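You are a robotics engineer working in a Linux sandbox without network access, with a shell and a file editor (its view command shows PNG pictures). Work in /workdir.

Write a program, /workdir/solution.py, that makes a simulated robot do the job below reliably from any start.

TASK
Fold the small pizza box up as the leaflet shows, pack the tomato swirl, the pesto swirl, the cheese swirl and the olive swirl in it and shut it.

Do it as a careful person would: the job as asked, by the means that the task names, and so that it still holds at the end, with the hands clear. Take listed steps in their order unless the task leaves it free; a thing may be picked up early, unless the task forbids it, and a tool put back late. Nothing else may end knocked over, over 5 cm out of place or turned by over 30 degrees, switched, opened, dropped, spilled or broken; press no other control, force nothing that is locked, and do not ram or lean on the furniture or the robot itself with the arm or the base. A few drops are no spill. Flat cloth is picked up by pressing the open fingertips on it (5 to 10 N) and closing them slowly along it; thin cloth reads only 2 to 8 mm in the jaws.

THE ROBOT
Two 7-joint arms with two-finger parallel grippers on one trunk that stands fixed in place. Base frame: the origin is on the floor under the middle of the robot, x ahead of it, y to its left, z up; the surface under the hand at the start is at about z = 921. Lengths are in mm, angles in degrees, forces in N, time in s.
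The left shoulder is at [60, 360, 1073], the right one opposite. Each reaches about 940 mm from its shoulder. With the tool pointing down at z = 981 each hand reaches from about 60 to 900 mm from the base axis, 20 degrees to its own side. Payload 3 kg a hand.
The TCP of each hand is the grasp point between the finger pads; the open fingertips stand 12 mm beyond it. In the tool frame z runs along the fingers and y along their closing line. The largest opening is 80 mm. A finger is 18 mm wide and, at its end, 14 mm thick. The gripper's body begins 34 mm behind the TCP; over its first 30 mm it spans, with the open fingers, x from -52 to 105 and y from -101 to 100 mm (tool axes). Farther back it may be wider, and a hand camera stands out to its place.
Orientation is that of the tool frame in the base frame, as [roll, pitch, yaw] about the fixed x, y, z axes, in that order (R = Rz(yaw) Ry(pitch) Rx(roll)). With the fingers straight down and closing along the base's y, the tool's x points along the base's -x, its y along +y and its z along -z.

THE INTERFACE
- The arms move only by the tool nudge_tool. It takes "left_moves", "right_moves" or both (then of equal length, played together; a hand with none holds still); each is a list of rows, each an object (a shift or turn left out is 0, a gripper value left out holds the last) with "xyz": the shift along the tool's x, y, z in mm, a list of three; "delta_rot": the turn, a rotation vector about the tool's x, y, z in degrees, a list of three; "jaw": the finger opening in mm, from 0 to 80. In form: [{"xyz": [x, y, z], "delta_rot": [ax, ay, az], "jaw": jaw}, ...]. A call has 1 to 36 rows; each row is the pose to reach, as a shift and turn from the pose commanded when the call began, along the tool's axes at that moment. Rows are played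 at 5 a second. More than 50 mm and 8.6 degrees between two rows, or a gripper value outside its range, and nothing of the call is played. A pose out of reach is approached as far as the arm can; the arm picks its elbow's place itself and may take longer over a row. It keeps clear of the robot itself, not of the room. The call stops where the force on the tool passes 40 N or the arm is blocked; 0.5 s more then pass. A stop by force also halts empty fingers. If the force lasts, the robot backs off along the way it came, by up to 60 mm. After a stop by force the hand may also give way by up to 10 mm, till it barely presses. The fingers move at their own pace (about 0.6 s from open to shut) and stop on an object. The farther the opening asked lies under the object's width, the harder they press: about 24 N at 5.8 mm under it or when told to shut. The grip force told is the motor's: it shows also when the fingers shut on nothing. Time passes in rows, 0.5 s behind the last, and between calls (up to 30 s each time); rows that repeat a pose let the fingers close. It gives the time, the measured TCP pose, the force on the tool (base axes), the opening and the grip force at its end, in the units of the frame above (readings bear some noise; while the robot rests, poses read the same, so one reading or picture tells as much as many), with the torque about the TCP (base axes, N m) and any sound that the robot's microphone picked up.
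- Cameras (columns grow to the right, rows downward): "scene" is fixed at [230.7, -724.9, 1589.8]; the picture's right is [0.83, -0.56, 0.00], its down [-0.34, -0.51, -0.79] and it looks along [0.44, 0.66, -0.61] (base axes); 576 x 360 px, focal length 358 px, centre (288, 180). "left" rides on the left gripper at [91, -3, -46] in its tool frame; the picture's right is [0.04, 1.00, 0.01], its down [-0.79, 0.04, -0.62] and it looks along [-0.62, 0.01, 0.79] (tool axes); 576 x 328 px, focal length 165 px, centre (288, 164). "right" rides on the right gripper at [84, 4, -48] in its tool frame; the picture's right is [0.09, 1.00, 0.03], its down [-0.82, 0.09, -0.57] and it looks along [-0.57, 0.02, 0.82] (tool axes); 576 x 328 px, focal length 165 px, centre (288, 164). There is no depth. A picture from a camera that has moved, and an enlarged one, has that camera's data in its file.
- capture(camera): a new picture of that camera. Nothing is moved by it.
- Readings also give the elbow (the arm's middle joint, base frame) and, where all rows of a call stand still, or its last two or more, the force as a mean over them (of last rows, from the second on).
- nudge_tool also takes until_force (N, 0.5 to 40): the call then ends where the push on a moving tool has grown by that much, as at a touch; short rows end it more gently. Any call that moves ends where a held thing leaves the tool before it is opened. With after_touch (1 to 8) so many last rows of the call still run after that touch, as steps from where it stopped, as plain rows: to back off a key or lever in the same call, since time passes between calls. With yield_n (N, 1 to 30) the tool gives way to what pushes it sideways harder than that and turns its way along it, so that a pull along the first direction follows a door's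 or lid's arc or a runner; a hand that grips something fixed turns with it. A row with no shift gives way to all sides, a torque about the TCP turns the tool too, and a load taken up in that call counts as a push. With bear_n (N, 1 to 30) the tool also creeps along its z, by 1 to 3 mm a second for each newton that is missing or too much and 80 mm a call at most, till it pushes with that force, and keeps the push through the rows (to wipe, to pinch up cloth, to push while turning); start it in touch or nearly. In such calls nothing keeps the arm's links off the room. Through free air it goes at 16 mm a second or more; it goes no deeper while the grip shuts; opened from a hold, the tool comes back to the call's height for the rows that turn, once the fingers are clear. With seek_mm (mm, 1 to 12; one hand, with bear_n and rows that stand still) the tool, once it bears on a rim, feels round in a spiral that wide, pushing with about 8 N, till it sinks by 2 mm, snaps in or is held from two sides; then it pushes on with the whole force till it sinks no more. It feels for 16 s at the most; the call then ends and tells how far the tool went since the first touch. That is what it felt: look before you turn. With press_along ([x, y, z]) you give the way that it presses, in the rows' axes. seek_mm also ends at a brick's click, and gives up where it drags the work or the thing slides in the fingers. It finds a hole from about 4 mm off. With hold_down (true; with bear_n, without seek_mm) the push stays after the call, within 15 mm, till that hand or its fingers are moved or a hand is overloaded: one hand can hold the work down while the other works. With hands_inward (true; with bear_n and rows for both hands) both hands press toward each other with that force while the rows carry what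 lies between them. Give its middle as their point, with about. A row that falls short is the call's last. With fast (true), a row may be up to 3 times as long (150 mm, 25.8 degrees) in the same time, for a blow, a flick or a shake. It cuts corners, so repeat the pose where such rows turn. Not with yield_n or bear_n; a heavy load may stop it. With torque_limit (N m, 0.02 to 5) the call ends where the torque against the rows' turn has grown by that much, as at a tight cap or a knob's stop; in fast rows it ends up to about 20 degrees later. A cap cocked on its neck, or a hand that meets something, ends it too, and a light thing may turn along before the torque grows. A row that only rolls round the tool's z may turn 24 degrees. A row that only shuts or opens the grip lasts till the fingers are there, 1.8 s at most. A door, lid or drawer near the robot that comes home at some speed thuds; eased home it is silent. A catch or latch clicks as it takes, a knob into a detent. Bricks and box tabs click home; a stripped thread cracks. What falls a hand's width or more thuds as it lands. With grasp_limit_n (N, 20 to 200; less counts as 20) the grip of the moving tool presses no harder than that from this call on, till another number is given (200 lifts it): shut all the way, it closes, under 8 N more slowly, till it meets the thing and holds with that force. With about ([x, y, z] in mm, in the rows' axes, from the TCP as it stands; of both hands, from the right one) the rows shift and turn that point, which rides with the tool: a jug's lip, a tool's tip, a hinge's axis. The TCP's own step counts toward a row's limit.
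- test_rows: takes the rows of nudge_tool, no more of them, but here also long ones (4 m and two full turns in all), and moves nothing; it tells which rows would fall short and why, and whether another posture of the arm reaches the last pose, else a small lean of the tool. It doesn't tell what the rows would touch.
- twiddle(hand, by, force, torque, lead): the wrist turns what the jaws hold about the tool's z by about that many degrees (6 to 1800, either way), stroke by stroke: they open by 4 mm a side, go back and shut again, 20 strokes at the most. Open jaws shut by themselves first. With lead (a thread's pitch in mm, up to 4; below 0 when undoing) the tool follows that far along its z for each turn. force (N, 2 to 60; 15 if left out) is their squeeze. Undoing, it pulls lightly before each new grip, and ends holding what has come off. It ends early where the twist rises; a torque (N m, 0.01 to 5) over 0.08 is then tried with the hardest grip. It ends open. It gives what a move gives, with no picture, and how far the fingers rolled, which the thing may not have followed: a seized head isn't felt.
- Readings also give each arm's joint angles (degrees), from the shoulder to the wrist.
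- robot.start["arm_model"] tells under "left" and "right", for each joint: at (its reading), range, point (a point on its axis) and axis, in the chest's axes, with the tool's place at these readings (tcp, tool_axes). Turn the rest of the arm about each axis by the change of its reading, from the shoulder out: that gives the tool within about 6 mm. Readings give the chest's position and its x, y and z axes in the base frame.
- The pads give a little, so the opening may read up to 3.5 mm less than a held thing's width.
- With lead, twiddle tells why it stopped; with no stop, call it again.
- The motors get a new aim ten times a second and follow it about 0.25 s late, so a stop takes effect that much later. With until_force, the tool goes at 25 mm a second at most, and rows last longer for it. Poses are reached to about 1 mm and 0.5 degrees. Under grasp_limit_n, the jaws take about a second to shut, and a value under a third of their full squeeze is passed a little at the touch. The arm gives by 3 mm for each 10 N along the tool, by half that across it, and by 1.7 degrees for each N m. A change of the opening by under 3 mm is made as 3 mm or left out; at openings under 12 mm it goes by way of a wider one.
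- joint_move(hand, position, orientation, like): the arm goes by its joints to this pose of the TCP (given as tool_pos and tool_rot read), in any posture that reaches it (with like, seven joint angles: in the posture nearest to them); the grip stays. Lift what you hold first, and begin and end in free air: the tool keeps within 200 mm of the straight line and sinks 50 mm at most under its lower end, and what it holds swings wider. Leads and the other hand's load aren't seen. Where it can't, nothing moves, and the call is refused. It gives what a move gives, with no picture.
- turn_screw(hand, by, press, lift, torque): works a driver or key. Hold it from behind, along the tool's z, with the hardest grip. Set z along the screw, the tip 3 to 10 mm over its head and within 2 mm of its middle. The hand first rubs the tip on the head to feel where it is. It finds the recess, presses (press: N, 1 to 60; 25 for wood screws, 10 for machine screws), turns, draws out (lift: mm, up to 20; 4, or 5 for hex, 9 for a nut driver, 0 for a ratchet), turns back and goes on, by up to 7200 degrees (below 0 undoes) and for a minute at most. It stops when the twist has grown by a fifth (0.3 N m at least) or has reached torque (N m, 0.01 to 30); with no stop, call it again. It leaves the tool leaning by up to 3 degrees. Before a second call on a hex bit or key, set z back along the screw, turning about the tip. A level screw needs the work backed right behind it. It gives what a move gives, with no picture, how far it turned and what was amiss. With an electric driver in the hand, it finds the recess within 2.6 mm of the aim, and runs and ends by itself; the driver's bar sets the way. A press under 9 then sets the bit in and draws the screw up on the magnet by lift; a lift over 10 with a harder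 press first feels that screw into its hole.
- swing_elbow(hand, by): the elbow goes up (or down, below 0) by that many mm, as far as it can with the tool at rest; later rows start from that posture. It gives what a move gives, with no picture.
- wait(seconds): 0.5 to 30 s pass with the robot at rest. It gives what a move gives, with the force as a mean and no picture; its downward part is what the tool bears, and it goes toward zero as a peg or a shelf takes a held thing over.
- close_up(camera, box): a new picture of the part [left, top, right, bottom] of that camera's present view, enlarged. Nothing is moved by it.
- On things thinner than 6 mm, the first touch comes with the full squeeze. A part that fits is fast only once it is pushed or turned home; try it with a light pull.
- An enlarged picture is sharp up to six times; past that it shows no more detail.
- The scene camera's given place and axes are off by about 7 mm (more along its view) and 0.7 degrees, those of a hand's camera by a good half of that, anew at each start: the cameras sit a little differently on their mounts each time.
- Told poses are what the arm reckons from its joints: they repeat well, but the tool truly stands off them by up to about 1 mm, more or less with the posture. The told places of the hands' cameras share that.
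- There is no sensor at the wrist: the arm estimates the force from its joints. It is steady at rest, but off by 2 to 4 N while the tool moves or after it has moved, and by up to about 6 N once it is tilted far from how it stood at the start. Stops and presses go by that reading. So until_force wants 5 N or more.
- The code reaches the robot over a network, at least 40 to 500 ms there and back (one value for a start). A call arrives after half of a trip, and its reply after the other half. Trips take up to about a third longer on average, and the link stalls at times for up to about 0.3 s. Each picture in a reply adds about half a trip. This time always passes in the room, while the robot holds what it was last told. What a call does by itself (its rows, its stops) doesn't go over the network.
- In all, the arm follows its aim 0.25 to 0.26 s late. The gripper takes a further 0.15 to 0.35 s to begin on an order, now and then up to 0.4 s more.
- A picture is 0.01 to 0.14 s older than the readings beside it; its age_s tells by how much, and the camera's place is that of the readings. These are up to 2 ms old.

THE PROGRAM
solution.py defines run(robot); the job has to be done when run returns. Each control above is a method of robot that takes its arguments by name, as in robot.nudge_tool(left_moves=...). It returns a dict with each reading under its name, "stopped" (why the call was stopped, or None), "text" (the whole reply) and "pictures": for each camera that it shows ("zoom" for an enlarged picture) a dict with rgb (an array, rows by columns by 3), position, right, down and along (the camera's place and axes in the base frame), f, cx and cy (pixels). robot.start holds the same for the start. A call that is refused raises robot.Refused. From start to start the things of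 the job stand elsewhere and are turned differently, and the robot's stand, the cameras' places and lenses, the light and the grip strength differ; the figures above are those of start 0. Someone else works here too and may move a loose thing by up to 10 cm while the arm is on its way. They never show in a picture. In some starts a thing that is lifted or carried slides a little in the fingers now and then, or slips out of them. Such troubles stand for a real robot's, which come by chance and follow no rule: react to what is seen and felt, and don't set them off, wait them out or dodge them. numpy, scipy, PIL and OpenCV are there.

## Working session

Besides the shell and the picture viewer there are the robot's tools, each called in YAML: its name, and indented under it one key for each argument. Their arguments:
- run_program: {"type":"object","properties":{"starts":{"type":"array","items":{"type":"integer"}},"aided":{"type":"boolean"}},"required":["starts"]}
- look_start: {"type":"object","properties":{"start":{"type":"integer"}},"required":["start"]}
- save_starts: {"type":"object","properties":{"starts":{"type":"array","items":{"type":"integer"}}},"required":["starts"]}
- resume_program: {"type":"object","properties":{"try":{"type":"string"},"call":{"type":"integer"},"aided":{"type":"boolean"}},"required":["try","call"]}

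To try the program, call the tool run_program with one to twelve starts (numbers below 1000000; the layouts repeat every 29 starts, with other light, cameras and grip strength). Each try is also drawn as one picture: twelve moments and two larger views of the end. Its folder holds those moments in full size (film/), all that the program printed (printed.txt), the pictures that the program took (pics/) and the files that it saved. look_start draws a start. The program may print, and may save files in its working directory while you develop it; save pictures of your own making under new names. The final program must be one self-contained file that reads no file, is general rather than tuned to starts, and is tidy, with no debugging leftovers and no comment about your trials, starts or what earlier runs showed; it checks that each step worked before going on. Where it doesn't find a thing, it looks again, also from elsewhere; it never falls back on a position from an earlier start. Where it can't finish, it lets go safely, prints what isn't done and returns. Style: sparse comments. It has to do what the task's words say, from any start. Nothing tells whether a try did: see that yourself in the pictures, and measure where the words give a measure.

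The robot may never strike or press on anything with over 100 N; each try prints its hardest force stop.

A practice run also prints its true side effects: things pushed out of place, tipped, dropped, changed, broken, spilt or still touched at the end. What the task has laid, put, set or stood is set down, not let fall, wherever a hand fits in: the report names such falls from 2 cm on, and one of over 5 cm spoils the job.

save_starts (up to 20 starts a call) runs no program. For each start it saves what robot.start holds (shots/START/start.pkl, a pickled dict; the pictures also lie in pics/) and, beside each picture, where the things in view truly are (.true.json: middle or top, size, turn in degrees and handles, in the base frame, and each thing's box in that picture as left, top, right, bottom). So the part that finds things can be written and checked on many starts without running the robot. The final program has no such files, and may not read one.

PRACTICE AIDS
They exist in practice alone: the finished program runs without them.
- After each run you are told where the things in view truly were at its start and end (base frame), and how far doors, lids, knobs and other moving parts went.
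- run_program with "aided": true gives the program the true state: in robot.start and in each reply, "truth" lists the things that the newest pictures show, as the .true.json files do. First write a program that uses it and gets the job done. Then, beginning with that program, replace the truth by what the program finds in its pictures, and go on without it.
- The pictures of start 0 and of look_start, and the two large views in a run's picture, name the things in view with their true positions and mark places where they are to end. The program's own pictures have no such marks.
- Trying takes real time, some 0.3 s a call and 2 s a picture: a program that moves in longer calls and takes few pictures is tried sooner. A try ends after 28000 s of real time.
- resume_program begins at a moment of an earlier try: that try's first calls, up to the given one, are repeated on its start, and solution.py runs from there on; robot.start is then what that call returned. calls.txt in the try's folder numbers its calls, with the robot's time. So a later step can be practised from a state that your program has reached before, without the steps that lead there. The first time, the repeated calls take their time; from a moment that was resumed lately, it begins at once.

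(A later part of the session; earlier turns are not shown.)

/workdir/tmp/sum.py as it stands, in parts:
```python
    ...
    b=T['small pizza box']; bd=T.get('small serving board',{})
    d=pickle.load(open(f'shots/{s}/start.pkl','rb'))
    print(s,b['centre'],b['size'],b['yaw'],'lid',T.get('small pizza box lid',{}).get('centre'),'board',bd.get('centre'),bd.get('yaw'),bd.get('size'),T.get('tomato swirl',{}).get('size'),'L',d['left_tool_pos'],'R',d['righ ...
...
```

View /workdir/tmp/scenes0.png

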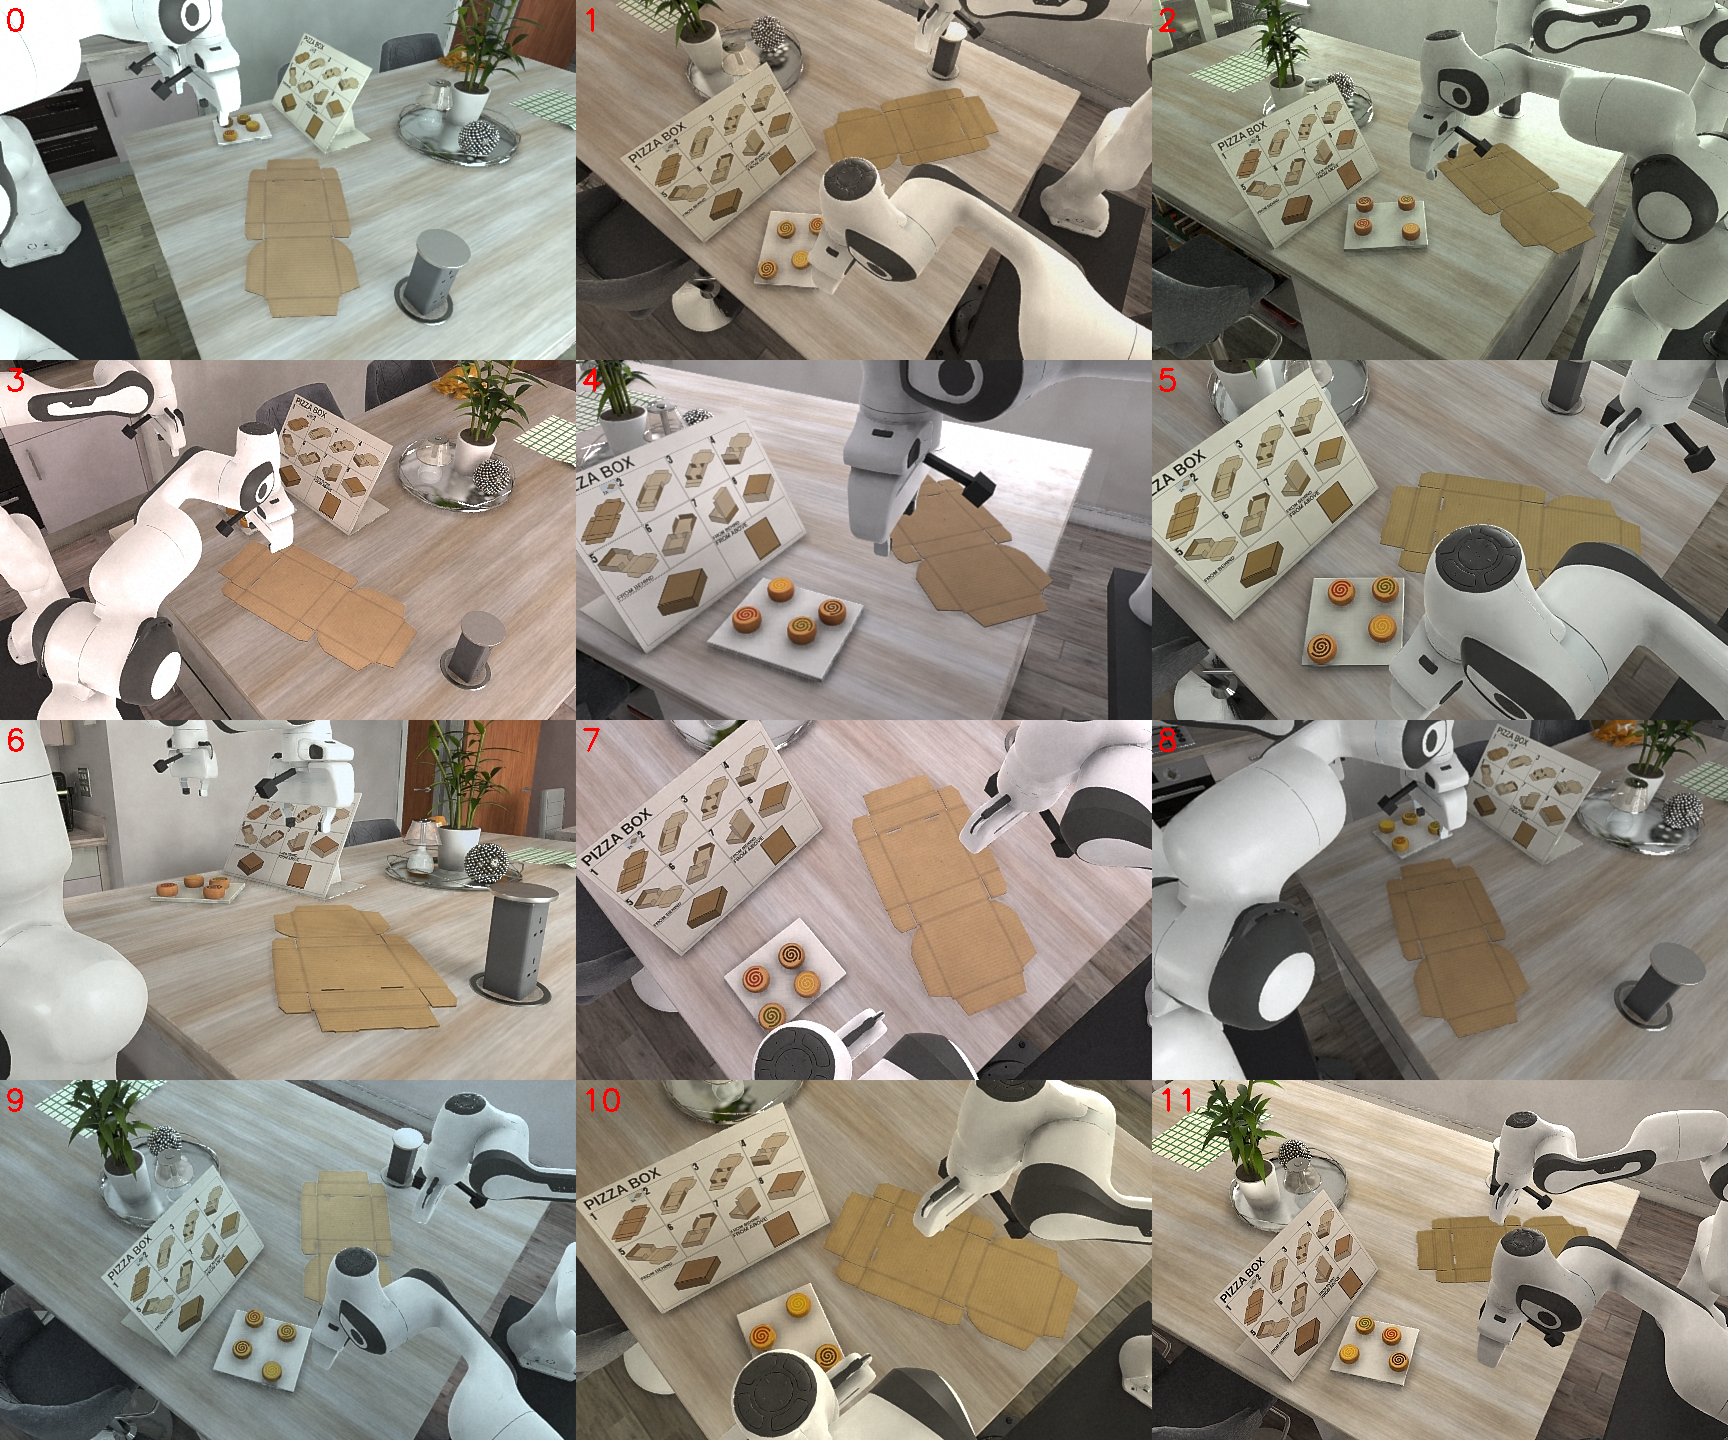

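View /workdir/tmp/scenes12.png

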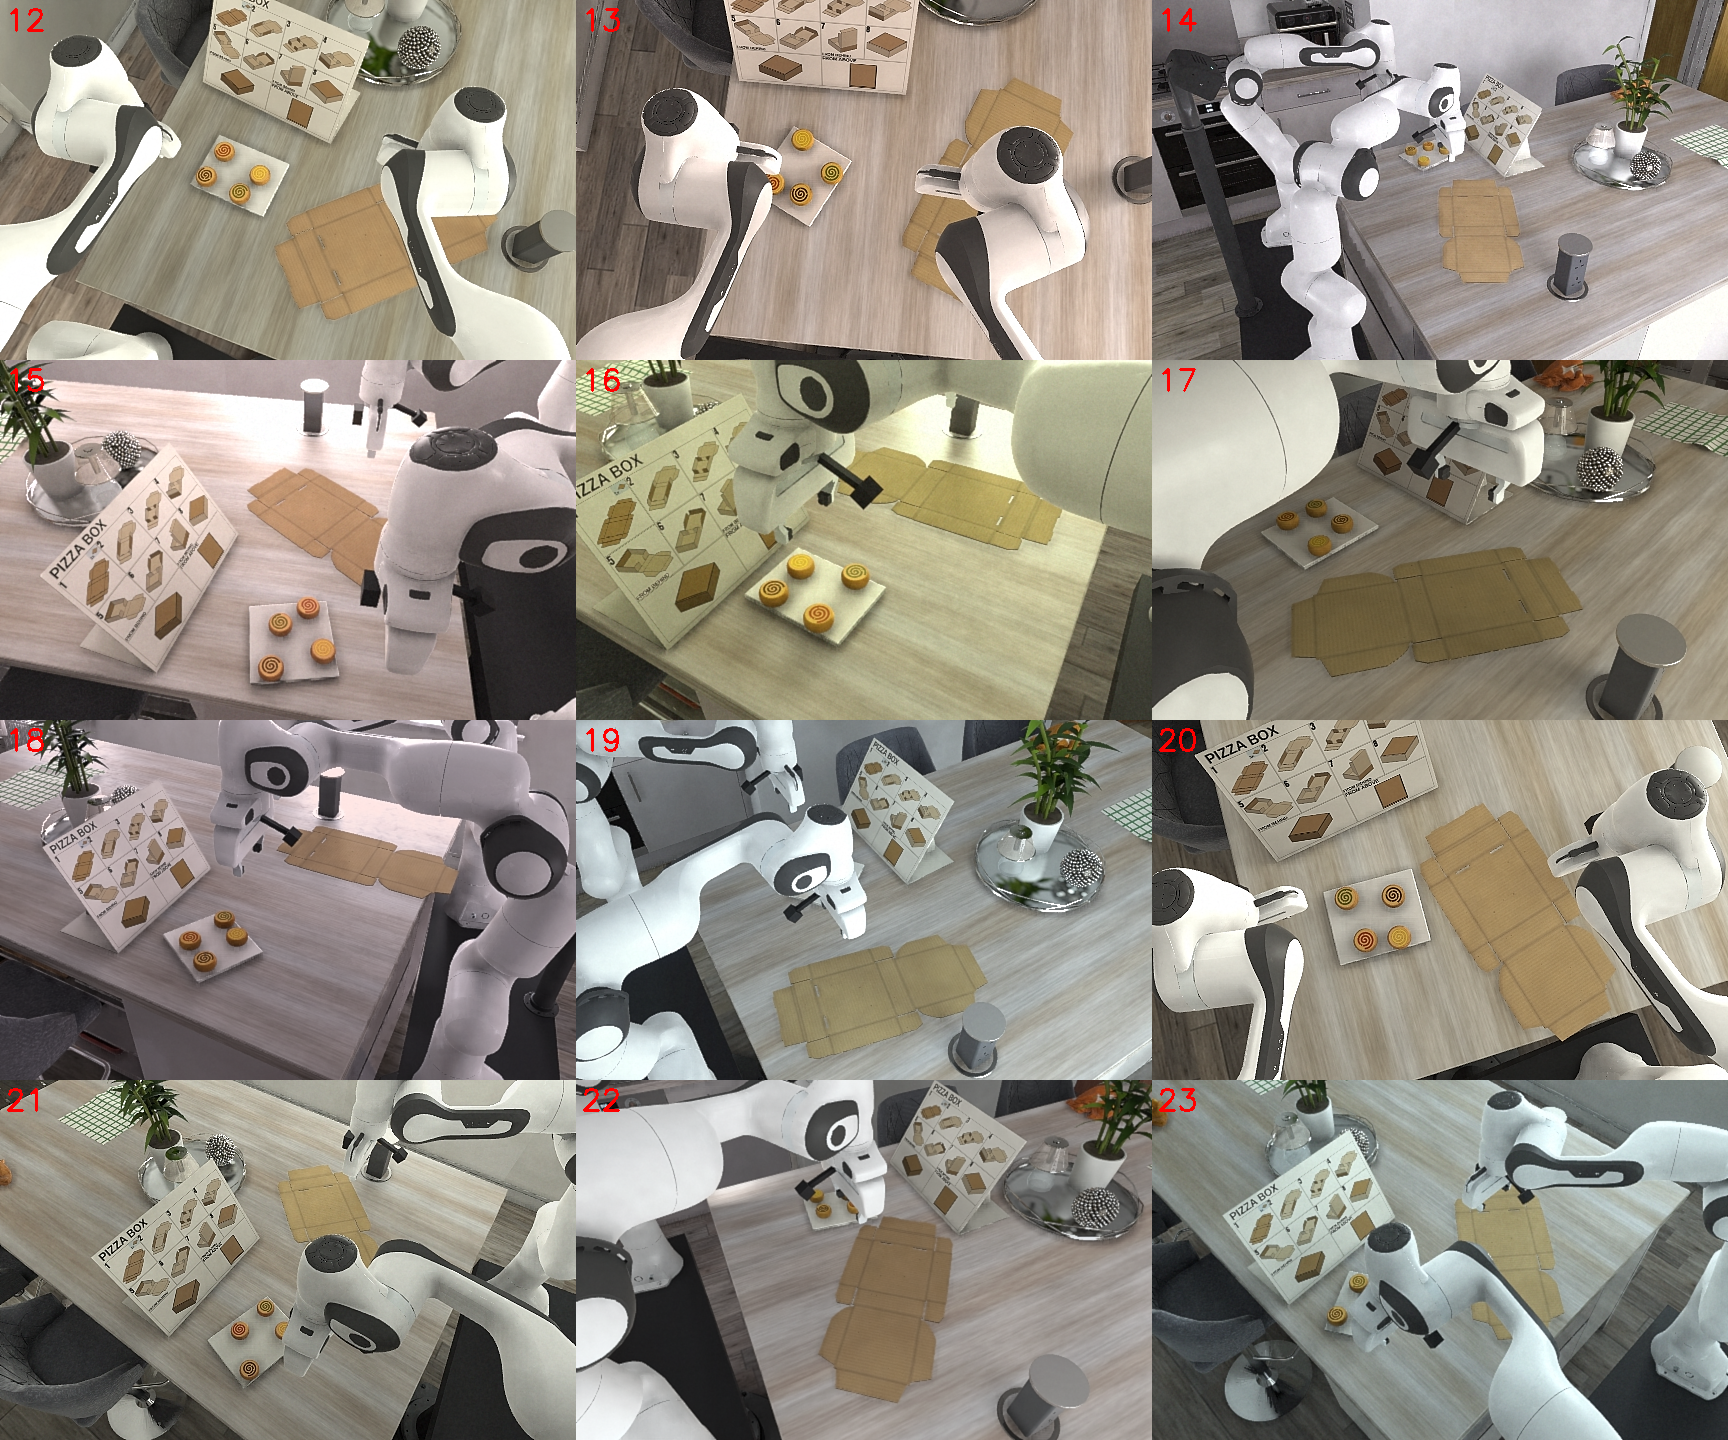

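```bash
cd /workdir; cat > solution.py <<'E'
import numpy as np
def run(robot):
    r=robot.close_up(camera='scene', box=[0,20,270,260])
    print(r['text'])
    print({k:(v if k!='rgb' else v.shape) for k,v in r['pictures']['zoom'].items()})
    for b in [[0,110,110,200],[60,70,170,160],[130,35,240,125],[40,150,150,240],[90,110,200,200],[150,80,260,170]]:
        robot.close_up(camera='scene', box=b)
    for b in [[260,40,480,310],[270,45,400,150],[290,140,450,230],[320,200,470,305]]:
        robot.close_up(camera='scene', box=b)
E
```

```text
(no output)
```

run_program:
  starts: [7]
  aided: true

```text
start 7: the program ran to its end; ended at 2 s after 11 calls; force stops 0; side effects: none; picture: runs/003_start7/film.png
truly, at the start (base frame, mm): small pizza box middle [677.0, -73.0, 928.0], turned 73.0 degrees; tomato swirl middle [681.0, 392.0, 949.0], turned -135.0 degrees; small pizza box inside top [675.0, -72.0, 929.0], turned 73.0 degrees; pesto swirl middle [599.0, 409.0, 949.0], turned 52.0 degrees; cheese swirl middle [607.0, 316.0, 949.0], turned -156.0 degrees; olive swirl middle [675.0, 306.0, 949.0], turned 124.0 degrees; small pizza box back wall middle [565.0, -38.0, 928.0], turned to -0.0 degrees (shut 90.0, open 0.0); small pizza box left back ear middle [532.0, -145.0, 928.0], turned to 0.0 degrees (shut 90.0, open 0.0); small pizza box lid middle [458.0, -5.0, 928.0], turned to 0.0 degrees (shut 90.0, open 0.0); small pizza box left lid wing middle [424.0, -101.0, 928.0], turned to 0.0 degrees (shut 90.0, open 0.0); small pizza box left side middle [643.0, -180.0, 928.0], turned to 0.0 degrees (shut 90.0, open 0.0); small pizza box right back ear middle [598.0, 69.0, 928.0], turned to 0.0 degrees (shut 90.0, open 0.0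); small serving board middle [654.0, 341.0, 932.0], turned 2.0 degrees; small pizza box right lid wing middle [485.0, 94.0, 928.0], turned to 0.0 degrees (shut 90.0, open 0.0); small pizza box right side middle [710.0, 35.0, 928.0], turned to 0.0 degrees (shut 90.0, open 0.0); small pizza box lid flap middle [355.0, 27.0, 928.0], turned to 0.0 degrees (shut 90.0, open 0.0)
truly, at the end (base frame, mm): small pizza box middle [677.0, -73.0, 928.0], turned 73.0 degrees; tomato swirl middle [681.0, 392.0, 949.0], turned -135.0 degrees; small pizza box inside top [675.0, -72.0, 929.0], turned 73.0 degrees; pesto swirl middle [599.0, 409.0, 949.0], turned 52.0 degrees; cheese swirl middle [607.0, 316.0, 949.0], turned -156.0 degrees; olive swirl middle [675.0, 306.0, 949.0], turned 124.0 degrees; small pizza box back wall middle [565.0, -38.0, 928.0], turned to -0.0 degrees (shut 90.0, open 0.0); small pizza box left back ear middle [532.0, -145.0, 928.0], turned to 0.0 degrees (shut 90.0, open 0.0); small pizza box lid middle [458.0, -5.0, 928.0], turned to 0.0 degrees (shut 90.0, open 0.0); small pizza box left lid wing middle [424.0, -101.0, 928.0], turned to 0.0 degrees (shut 90.0, open 0.0); small pizza box left side middle [643.0, -180.0, 928.0], turned to 0.0 degrees (shut 90.0, open 0.0); small pizza box right back ear middle [598.0, 69.0, 928.0], turned to 0.0 degrees (shut 90.0, open 0.0); small serving board middle [654.0, 341.0, 932.0], turned 2.0 degrees; small pizza box right lid wing middle [485.0, 94.0, 928.0], turned to 0.0 degrees (shut 90.0, open 0.0); small pizza box right side middle [710.0, 35.0, 928.0], turned to 0.0 degrees (shut 90.0, open 0.0); small pizza box lid flap middle [355.0, 27.0, 928.0], turned to 0.0 degrees (shut 90.0, open 0.0)
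truly, parts that move: small pizza box back wall turns from 90 (shut) to 0 (open) degrees: -0 at the start, -0 to -0 on the way, -0 at the end; small pizza box left back ear turns from 90 (shut) to 0 (open) degrees: 0 at the start, 0 to 0 on the way, 0 at the end; small pizza box lid turns from 90 (shut) to 0 (open) degrees: 0 at the start, 0 to 0 on the way, 0 at the end; small pizza box left lid wing turns from 90 (shut) to 0 (open) degrees: 0 at the start, 0 to 0 on the way, 0 at the end; small pizza box left side turns from 90 (shut) to 0 (open) degrees: 0 at the start, 0 to 0 on the way, 0 at the end; small pizza box right back ear turns from 90 (shut) to 0 (open) degrees: 0 at the start, 0 to 0 on the way, 0 at the end; small pizza box right lid wing turns from 90 (shut) to 0 (open) degrees: 0 at the start, 0 to 0 on the way, 0 at the end; small pizza box right side turns from 90 (shut) to 0 (open) degrees: 0 at the start, 0 to 0 on the way, 0 at the end
1.50 times; it has an f, cx and cy of its own
{'position': array([ 401.2,  322.5, 1967. ]), 'right': array([-0.6187, -0.7856,  0.    ]), 'down': array([-0.7422,  0.5845, -0.3278]), 'along': array([ 0.2575, -0.2028, -0.9447]), 'f': 741.8, 'cx': 432.0, 'cy': 240.0, 'age_s': 0.104, 'rgb': (360, 576, 3)}
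```

```bash
cd /workdir; ls -R runs/003_start7 | head -70; cat runs/003_start7/calls.txt
```

```text
runs/003_start7:
calls.txt
film
film.png
pics
printed.txt
solution.py

runs/003_start7/film:
00_0s.png
01_0s.png
02_0s.png
03_0s.png
04_0s.png
05_0s.png
06_2s.png
07_2s.png
08_2s.png
09_2s.png
10_2s.png
11_2s.png

runs/003_start7/pics:
000_left.json
000_left.png
000_right.json
000_right.png
000_scene.json
000_scene.png
001_zoom.json
001_zoom.png
002_zoom.json
002_zoom.png
003_zoom.json
003_zoom.png
004_zoom.json
004_zoom.png
005_zoom.json
005_zoom.png
006_zoom.json
006_zoom.png
007_zoom.json
007_zoom.png
008_zoom.json
008_zoom.png
009_zoom.json
009_zoom.png
010_zoom.json
010_zoom.png
011_zoom.json
011_zoom.png
1 0.1 s close_up
2 0.2 s close_up
3 0.4 s close_up
4 0.6 s close_up
5 1.0 s close_up
6 1.1 s close_up
7 1.3 s close_up
8 1.5 s close_up
9 1.7 s close_up
10 1.9 s close_up
11 2.0 s close_up
```

```bash
cd /workdir; cat > tmp/mont.py <<'E'
import sys,cv2,numpy as np
def mont(files,out,cols=3,scale=1.0):
    ims=[cv2.imread(f) for f in files]
    h=max(i.shape[0] for i in ims); w=max(i.shape[1] for i in ims)
    o=[]
    for f,i in zip(files,ims):
        c=np.zeros((h,w,3),np.uint8); c[:i.shape[0],:i.shape[1]]=i
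        cv2.putText(c,f.split('/')[-1][:-4],(4,16),0,0.5,(0,0,255),1)
        o.append(c)
    while len(o)%cols: o.append(np.zeros_like(o[0]))
    m=np.vstack([np.hstack(o[i:i+cols]) for i in range(0,len(o),cols)])
    if scale!=1: m=cv2.resize(m,None,fx=scale,fy=scale,interpolation=cv2.INTER_AREA if scale<1 else cv2.INTER_CUBIC)
    cv2.imwrite(out,m)
if __name__=='__main__':
    mont(sys.argv[4:],sys.argv[1],int(sys.argv[2]),float(sys.argv[3]))
E
python3 tmp/mont.py tmp/a.png 3 1 runs/003_start7/pics/00[2-7]_zoom.png; python3 tmp/mont.py tmp/b.png 2 1.3 runs/003_start7/pics/00[89]_zoom.png runs/003_start7/pics/01[01]_zoom.png
```

```text
(no output)
```

View /workdir/tmp/a.png

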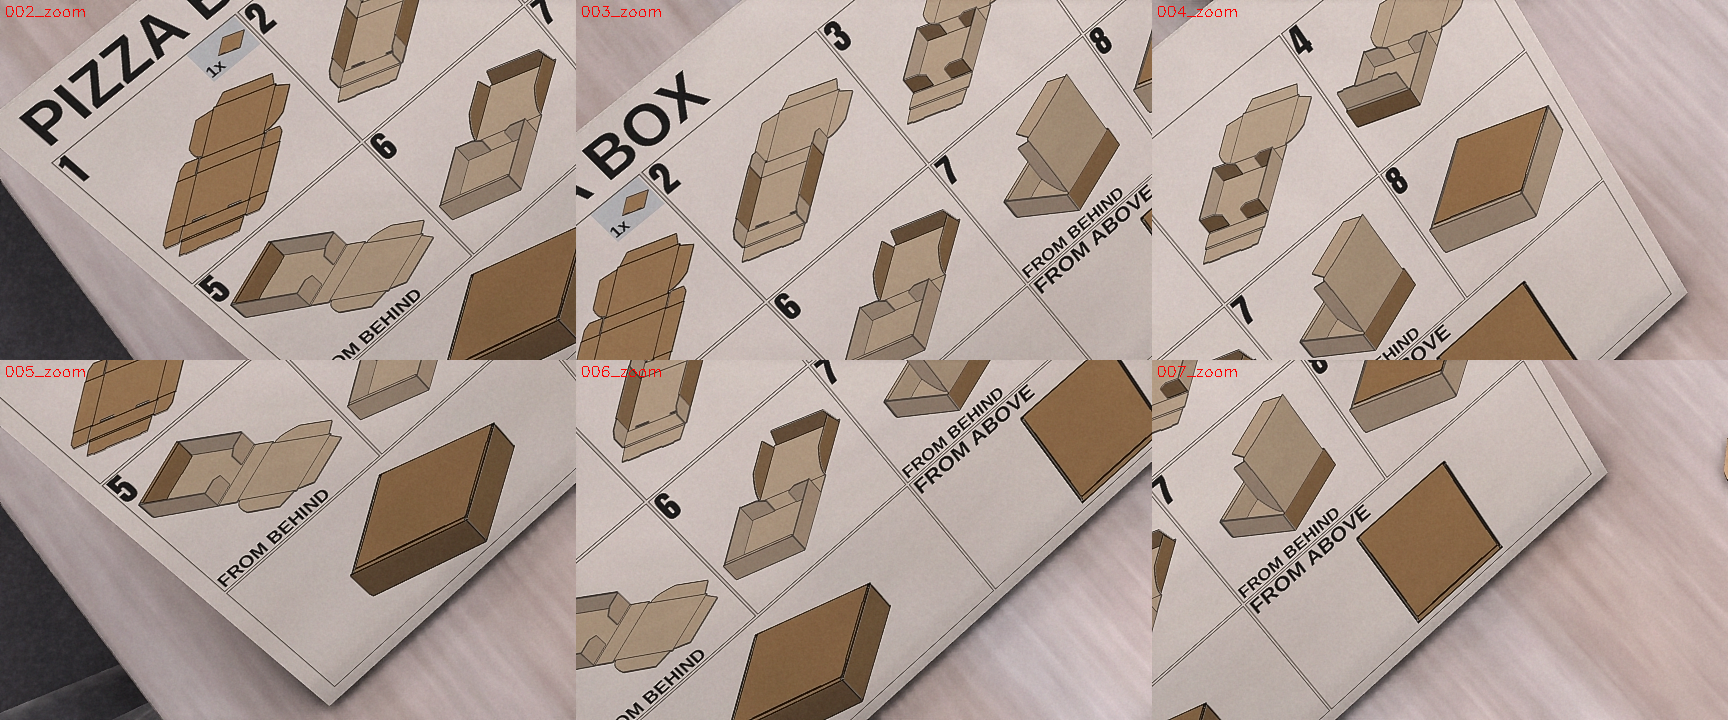

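View /workdir/tmp/b.png

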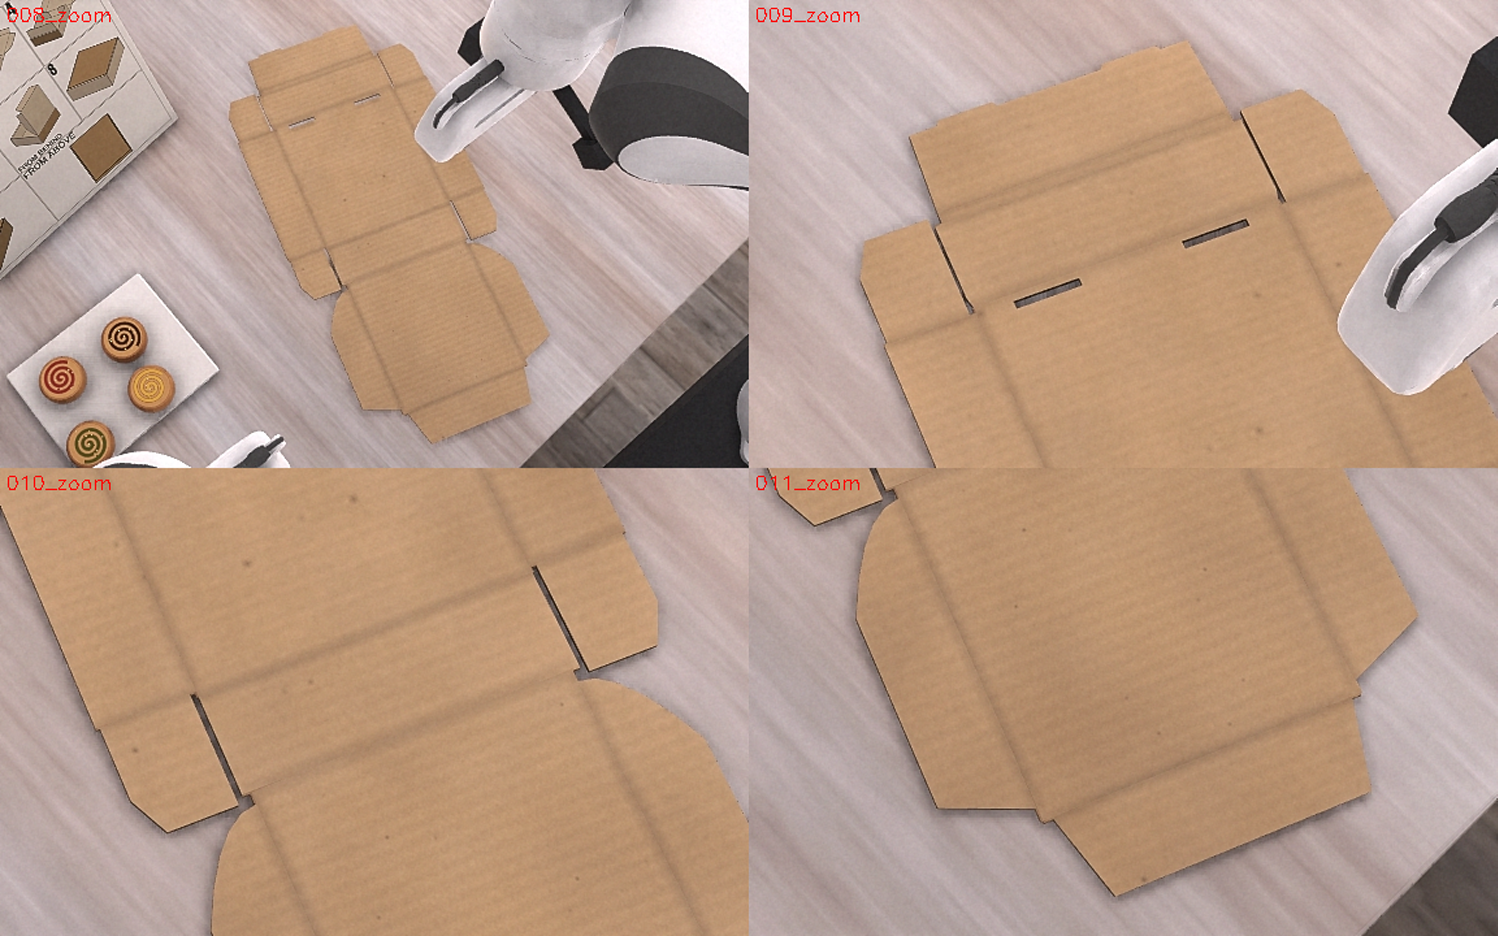

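```bash
cd /workdir; cat > tmp/geo.py <<'E'
import json,pickle,numpy as np,cv2,collections
acc=collections.defaultdict(list)
for s in range(29):
    T={}
    for c in ['scene','left','right']:
        for t in json.load(open(f'shots/{s}/pics/000_{c}.true.json'))['things']:
            T[t['name']]=t
    b=T['small pizza box']; a=np.radians(b['yaw'])
    # refine yaw from parts
    R=np.array([[np.cos(a),-np.sin(a),0],[np.sin(a),np.cos(a),0],[0,0,1]])
    for n,t in T.items():
        if 'pizza box ' in n:
            for k in ['centre','pivot','top']:
                if k in t: acc[n,k].append(R.T@(np.array(t[k])-b['centre']))
            if 'axis' in t: acc[n,'axis'].append(R.T@np.array(t['axis'])); acc[n,'so'].append(t['shut_open']+[t['now']])
            if 'handles' in t: acc[n,'h'].append(R.T@(np.array(t['handles'][0])-b['centre']))
for k in sorted(acc): print(k,len(acc[k]),np.round(np.mean(acc[k],0),1),np.round(np.std(acc[k],0),1))
E
python3 tmp/geo.py
```

```text
('small pizza box back wall', 'axis') 29 [1. 0. 0.] [0. 0. 0.]
('small pizza box back wall', 'centre') 29 [ -0.3 117.3   0. ] [0.8 0.5 0. ]
('small pizza box back wall', 'pivot') 29 [-0.1 91.6  0. ] [0.6 0.4 0. ]
('small pizza box back wall', 'so') 29 [90.  0.  0.] [0. 0. 0.]
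('small pizza box front wall', 'axis') 21 [-1. -0.  0.] [0. 0. 0.]
('small pizza box front wall', 'centre') 21 [   0.2 -117.2    0. ] [0.7 0.4 0. ]
('small pizza box front wall', 'pivot') 21 [  0.  -91.6   0. ] [0.7 0.3 0. ]
('small pizza box front wall', 'so') 21 [90.  0.  0.] [0. 0. 0.]
('small pizza box inner wall', 'axis') 8 [-1. -0.  0.] [0. 0. 0.]
('small pizza box inner wall', 'centre') 8 [   0.3 -174.7    0. ] [1.  0.4 0. ]
('small pizza box inner wall', 'h') 8 [   0.2 -191.7    0. ] [1.1 0.3 0. ]
('small pizza box inner wall', 'pivot') 8 [ 1.000e-01 -1.496e+02  0.000e+00] [0.9 0.3 0. ]
('small pizza box inner wall', 'so') 8 [90.  0.  0.] [0. 0. 0.]
('small pizza box inside', 'top') 29 [-0.2  1.7  1.6] [0.4 0.4 0.5]
('small pizza box left back ear', 'axis') 24 [1. 0. 0.] [0. 0. 0.]
('small pizza box left back ear', 'centre') 24 [-112.3  116.5    0. ] [0.8 0.7 0. ]
('small pizza box left back ear', 'h') 24 [-102.1  138.5    0. ] [0.8 0.6 0. ]
('small pizza box left back ear', 'pivot') 24 [-113.1   88.1    0. ] [0.6 0.7 0. ]
('small pizza box left back ear', 'so') 24 [90.  0.  0.] [0. 0. 0.]
('small pizza box left front ear', 'axis') 11 [-1. -0.  0.] [0. 0. 0.]
('small pizza box left front ear', 'centre') 11 [-111.9 -117.8    0. ] [0.5 0.8 0. ]
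('small pizza box left front ear', 'h') 11 [-101.7 -140.6    0. ] [0.9 0.6 0. ]
('small pizza box left front ear', 'pivot') 11 [-112.8  -88.4    0. ] [0.5 0.7 0. ]
('small pizza box left front ear', 'so') 11 [90.  0.  0.] [0. 0. 0.]
('small pizza box left lid wing', 'axis') 12 [-0.  1.  0.] [0. 0. 0.]
('small pizza box left lid wing', 'centre') 12 [-102.7  232.5    0. ] [1.3 0.8 0. ]
('small pizza box left lid wing', 'h') 12 [-117.8  244.1    0. ] [1.2 0.5 0. ]
('small pizza box left lid wing', 'pivot') 12 [-82.8 229.1   0. ] [1.2 0.8 0. ]
('small pizza box left lid wing', 'so') 12 [90.  0.  0.] [0. 0. 0.]
('small pizza box left side', 'axis') 27 [-0.  1.  0.] [0. 0. 0.]
('small pizza box left side', 'centre') 27 [-112.3   -0.2    0. ] [0.4 0.7 0. ]
('small pizza box left side', 'pivot') 27 [-86.6  -0.1   0. ] [0.5 0.6 0. ]
('small pizza box left side', 'so') 27 [90.  0.  0.] [0. 0. 0.]
('small pizza box lid', 'axis') 19 [1. 0. 0.] [0. 0. 0.]
('small pizza box lid', 'centre') 19 [ -0.5 229.3   0. ] [1.2 0.4 0. ]
('small pizza box lid', 'pivot') 19 [ -0.3 142.7   0. ] [0.8 0.5 0. ]
('small pizza box lid', 'so') 19 [90.  0.  0.] [0. 0. 0.]
('small pizza box lid flap', 'axis') 8 [1. 0. 0.] [0. 0. 0.]
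('small pizza box lid flap', 'centre') 8 [ -0.5 336.6   0. ] [1.7 0.4 0. ]
('small pizza box lid flap', 'h') 8 [-3.000e-01  3.505e+02  0.000e+00] [1.8 0.4 0. ]
('small pizza box lid flap', 'pivot') 8 [ -0.4 315.8   0. ] [1.6 0.5 0. ]
('small pizza box lid flap', 'so') 8 [90.  0.  0.] [0. 0. 0.]
('small pizza box right back ear', 'axis') 26 [1. 0. 0.] [0. 0. 0.]
('small pizza box right back ear', 'centre') 26 [111.8 116.9   0. ] [0.8 0.7 0. ]
('small pizza box right back ear', 'h') 26 [107.6 138.9   0. ] [0.8 0.6 0. ]
('small pizza box right back ear', 'pivot') 26 [112.6  88.4   0. ] [0.6 0.7 0. ]
('small pizza box right back ear', 'so') 26 [90.  0.  0.] [0. 0. 0.]
('small pizza box right front ear', 'axis') 17 [-1. -0.  0.] [0. 0. 0.]
('small pizza box right front ear', 'centre') 17 [ 111.9 -117.4    0. ] [0.7 0.8 0. ]
('small pizza box right front ear', 'h') 17 [ 107.7 -140.1    0. ] [0.8 0.7 0. ]
('small pizza box right front ear', 'pivot') 17 [112.7 -88.2   0. ] [0.5 0.7 0. ]
('small pizza box right front ear', 'so') 17 [90.  0.  0.] [0. 0. 0.]
('small pizza box right lid wing', 'axis') 18 [ 0. -1.  0.] [0. 0. 0.]
('small pizza box right lid wing', 'centre') 18 [101.5 232.8   0. ] [1.3 0.5 0. ]
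('small pizza box right lid wing', 'h') 18 [116.5 244.6   0. ] [1.3 0.5 0. ]
('small pizza box right lid wing', 'pivot') 18 [ 81.6 229.5   0. ] [1.3 0.5 0. ]
('small pizza box right lid wing', 'so') 18 [90.  0.  0.] [0. 0. 0.]
('small pizza box right side', 'axis') 26 [ 0. -1.  0.] [0. 0. 0.]
('small pizza box right side', 'centre') 26 [1.122e+02 1.000e-01 0.000e+00] [0.5 0.7 0. ]
('small pizza box right side', 'pivot') 26 [86.5  0.1  0. ] [0.4 0.6 0. ]
('small pizza box right side', 'so') 26 [90.  0.  0.] [0. 0. 0.]
('small pizza box wall top', 'axis') 15 [-1. -0.  0.] [0. 0. 0.]
('small pizza box wall top', 'centre') 15 [   0.  -146.1    0. ] [0.9 0.4 0. ]
('small pizza box wall top', 'pivot') 15 [   0.  -142.5    0. ] [0.8 0.3 0. ]
('small pizza box wall top', 'so') 15 [90.  0.  0.] [0. 0. 0.]
```

```bash
cd /workdir; cat > tmp/rect.py <<'E'
import json,numpy as np,cv2
def load(p):
    d=json.load(open(p+'.json')); d={k:np.array(v) if isinstance(v,list) else v for k,v in d.items()}; d['rgb']=cv2.imread(p+'.png')[...,::-1]; return d
def proj(c,P):
    q=P-c['position']; z=q@c['along']
    return np.stack([c['cx']+c['f']*(q@c['right'])/z,c['cy']+c['f']*(q@c['down'])/z],-1)
if __name__=='__main__':
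    a=np.radians(73); ex=np.array([np.cos(a),np.sin(a),0]); ey=np.array([-np.sin(a),np.cos(a),0])
    k=3
    X,Y=np.meshgrid(np.arange(-170,170,1/k),np.arange(-220,400,1/k),indexing='ij')
    P=np.array([677,-73,929.])+X[...,None]*ex+Y[...,None]*ey
    out=np.zeros(X.shape+(3,),np.uint8)
    for n in [8,9,10,11]:
        c=load(f'runs/003_start7/pics/{n:03d}_zoom'); uv=proj(c,P).astype(np.float32)-0.5
        im=cv2.remap(c['rgb'],uv[...,0],uv[...,1],cv2.INTER_CUBIC); ok=(uv[...,0]>2)&(uv[...,0]<573)&(uv[...,1]>2)&(uv[...,1]<357)
        out[ok]=im[ok]
    out=out[...,::-1].copy()
    for x in range(-150,151,50): cv2.line(out,(0,(x+170)*k),(15,(x+170)*k),(255,0,0),1); cv2.putText(out,str(x),(16,(x+170)*k),0,.5,(255,0,0))
    for y in range(-200,400,50): cv2.line(out,((y+220)*k,0),((y+220)*k,15),(255,0,0),1); cv2.putText(out,str(y),((y+220)*k,28),0,.5,(255,0,0))
    cv2.imwrite('tmp/a.png',out)
E
python3 tmp/rect.py
```

```text
(no output)
```

View /workdir/tmp/a.png

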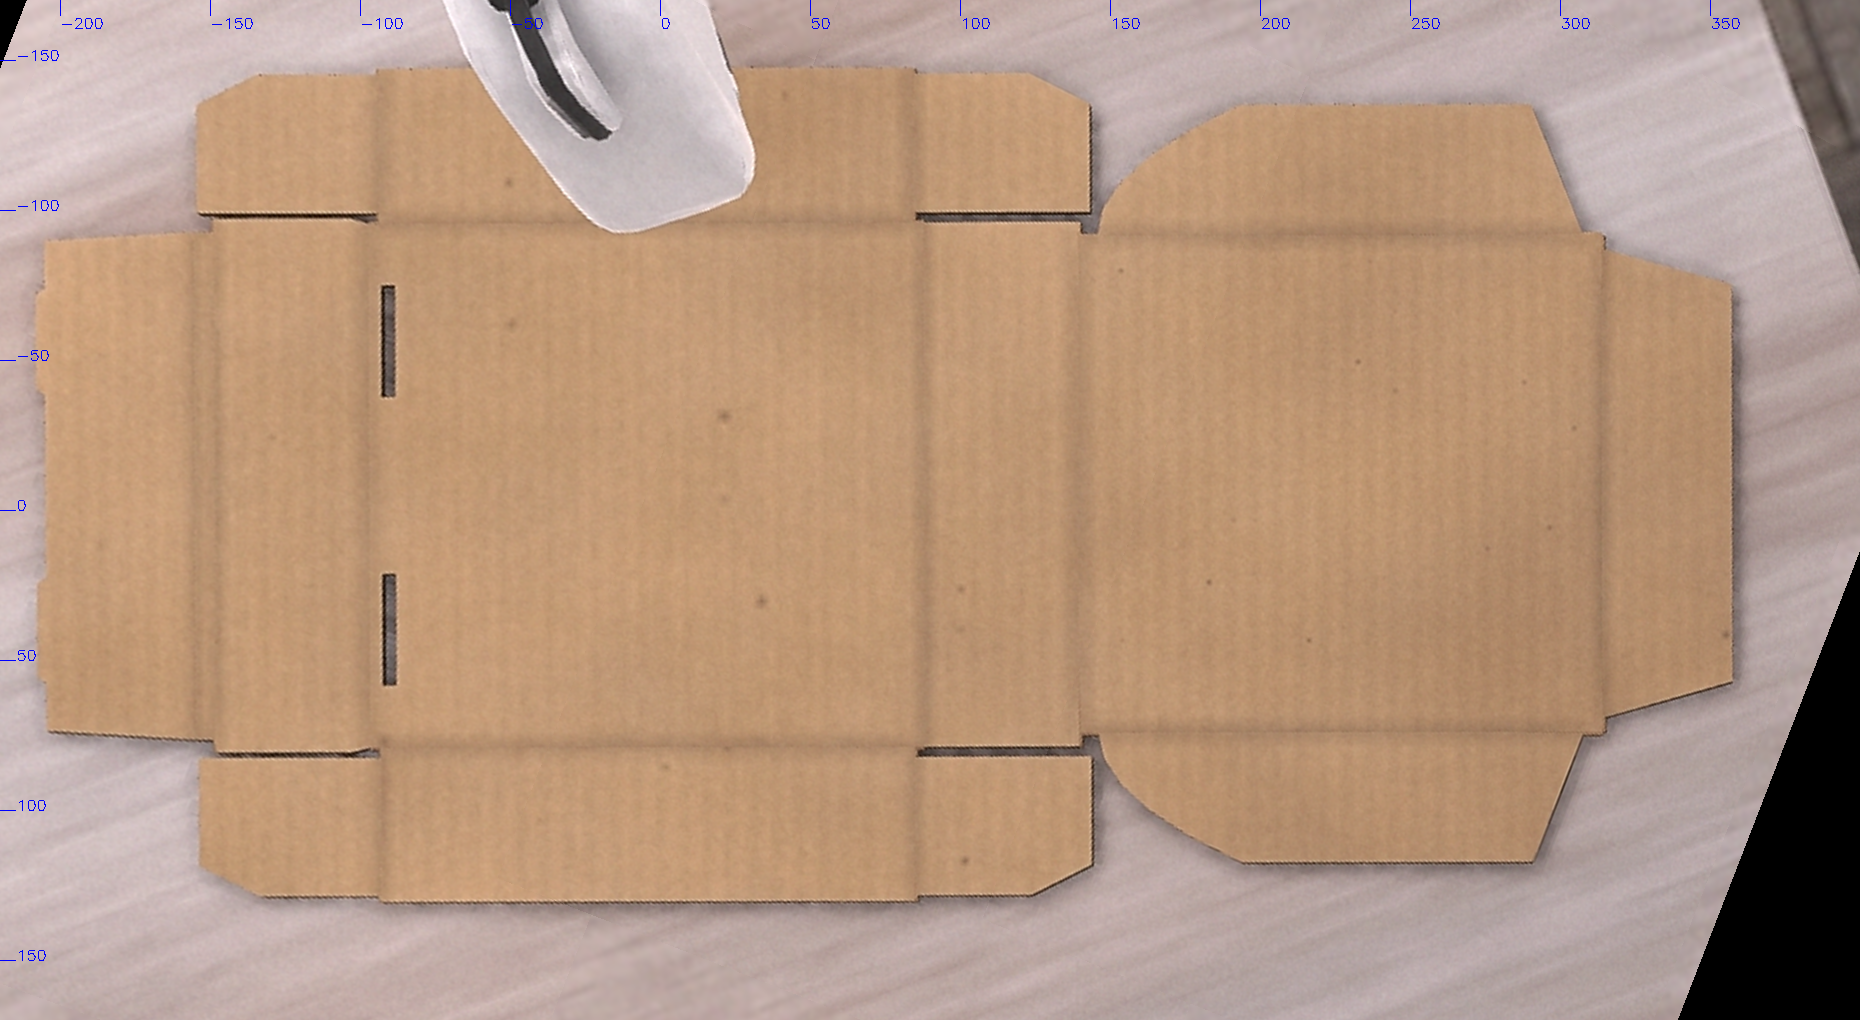

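```bash
cd /workdir; cat > tmp/maps.py <<'E'
import json,pickle,numpy as np,cv2,sys
sys.path.insert(0,'tmp')
from rect import proj
ims=[]
for s in range(29):
    T={}
    for c in ['scene','left','right']:
        for t in json.load(open(f'shots/{s}/pics/000_{c}.true.json'))['things']: T[t['name']]=t
    b=T['small pizza box']; z=b['foot_top_z'][0]
    d=pickle.load(open(f'shots/{s}/start.pkl','rb'))
    k=4
    X,Y=np.meshgrid(np.arange(1150,100,-k),np.arange(600,-850,-k),indexing='ij')
    P=np.stack([X,Y,np.full(X.shape,z)],-1).astype(float)
    out=np.zeros(X.shape+(3,),np.uint8)
    for n in ['scene','right']:
        c=d['pictures'][n]; uv=proj(c,P).astype(np.float32)-.5
        h,w=c['rgb'].shape[:2]
        im=cv2.remap(c['rgb'],uv[...,0],uv[...,1],cv2.INTER_LINEAR); ok=(uv[...,0]>0)&(uv[...,0]<w-1)&(uv[...,1]>0)&(uv[...,1]<(h-1 if n=='scene' else h-1))&((P-c['position'])@c['along']>0)
        out[ok]=im[ok]
    out=out[...,::-1].copy()
    for x in range(200,1200,200): cv2.line(out,(0,(1150-x)//k),(400,(1150-x)//k),(255,0,0),1)
    for y in range(-800,600,200): cv2.line(out,((600-y)//k,0),((600-y)//k,400),(255,0,0) if y else (0,0,255),1)
    cv2.putText(out,str(s),(5,25),0,.8,(0,0,255),2)
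    ims.append(out)
ims.append(np.zeros_like(ims[0]))
cv2.imwrite('tmp/a.png',np.vstack([np.hstack(ims[i:i+5]) for i in range(0,30,5)]))
E
python3 tmp/maps.py
```

```text
(no output)
```

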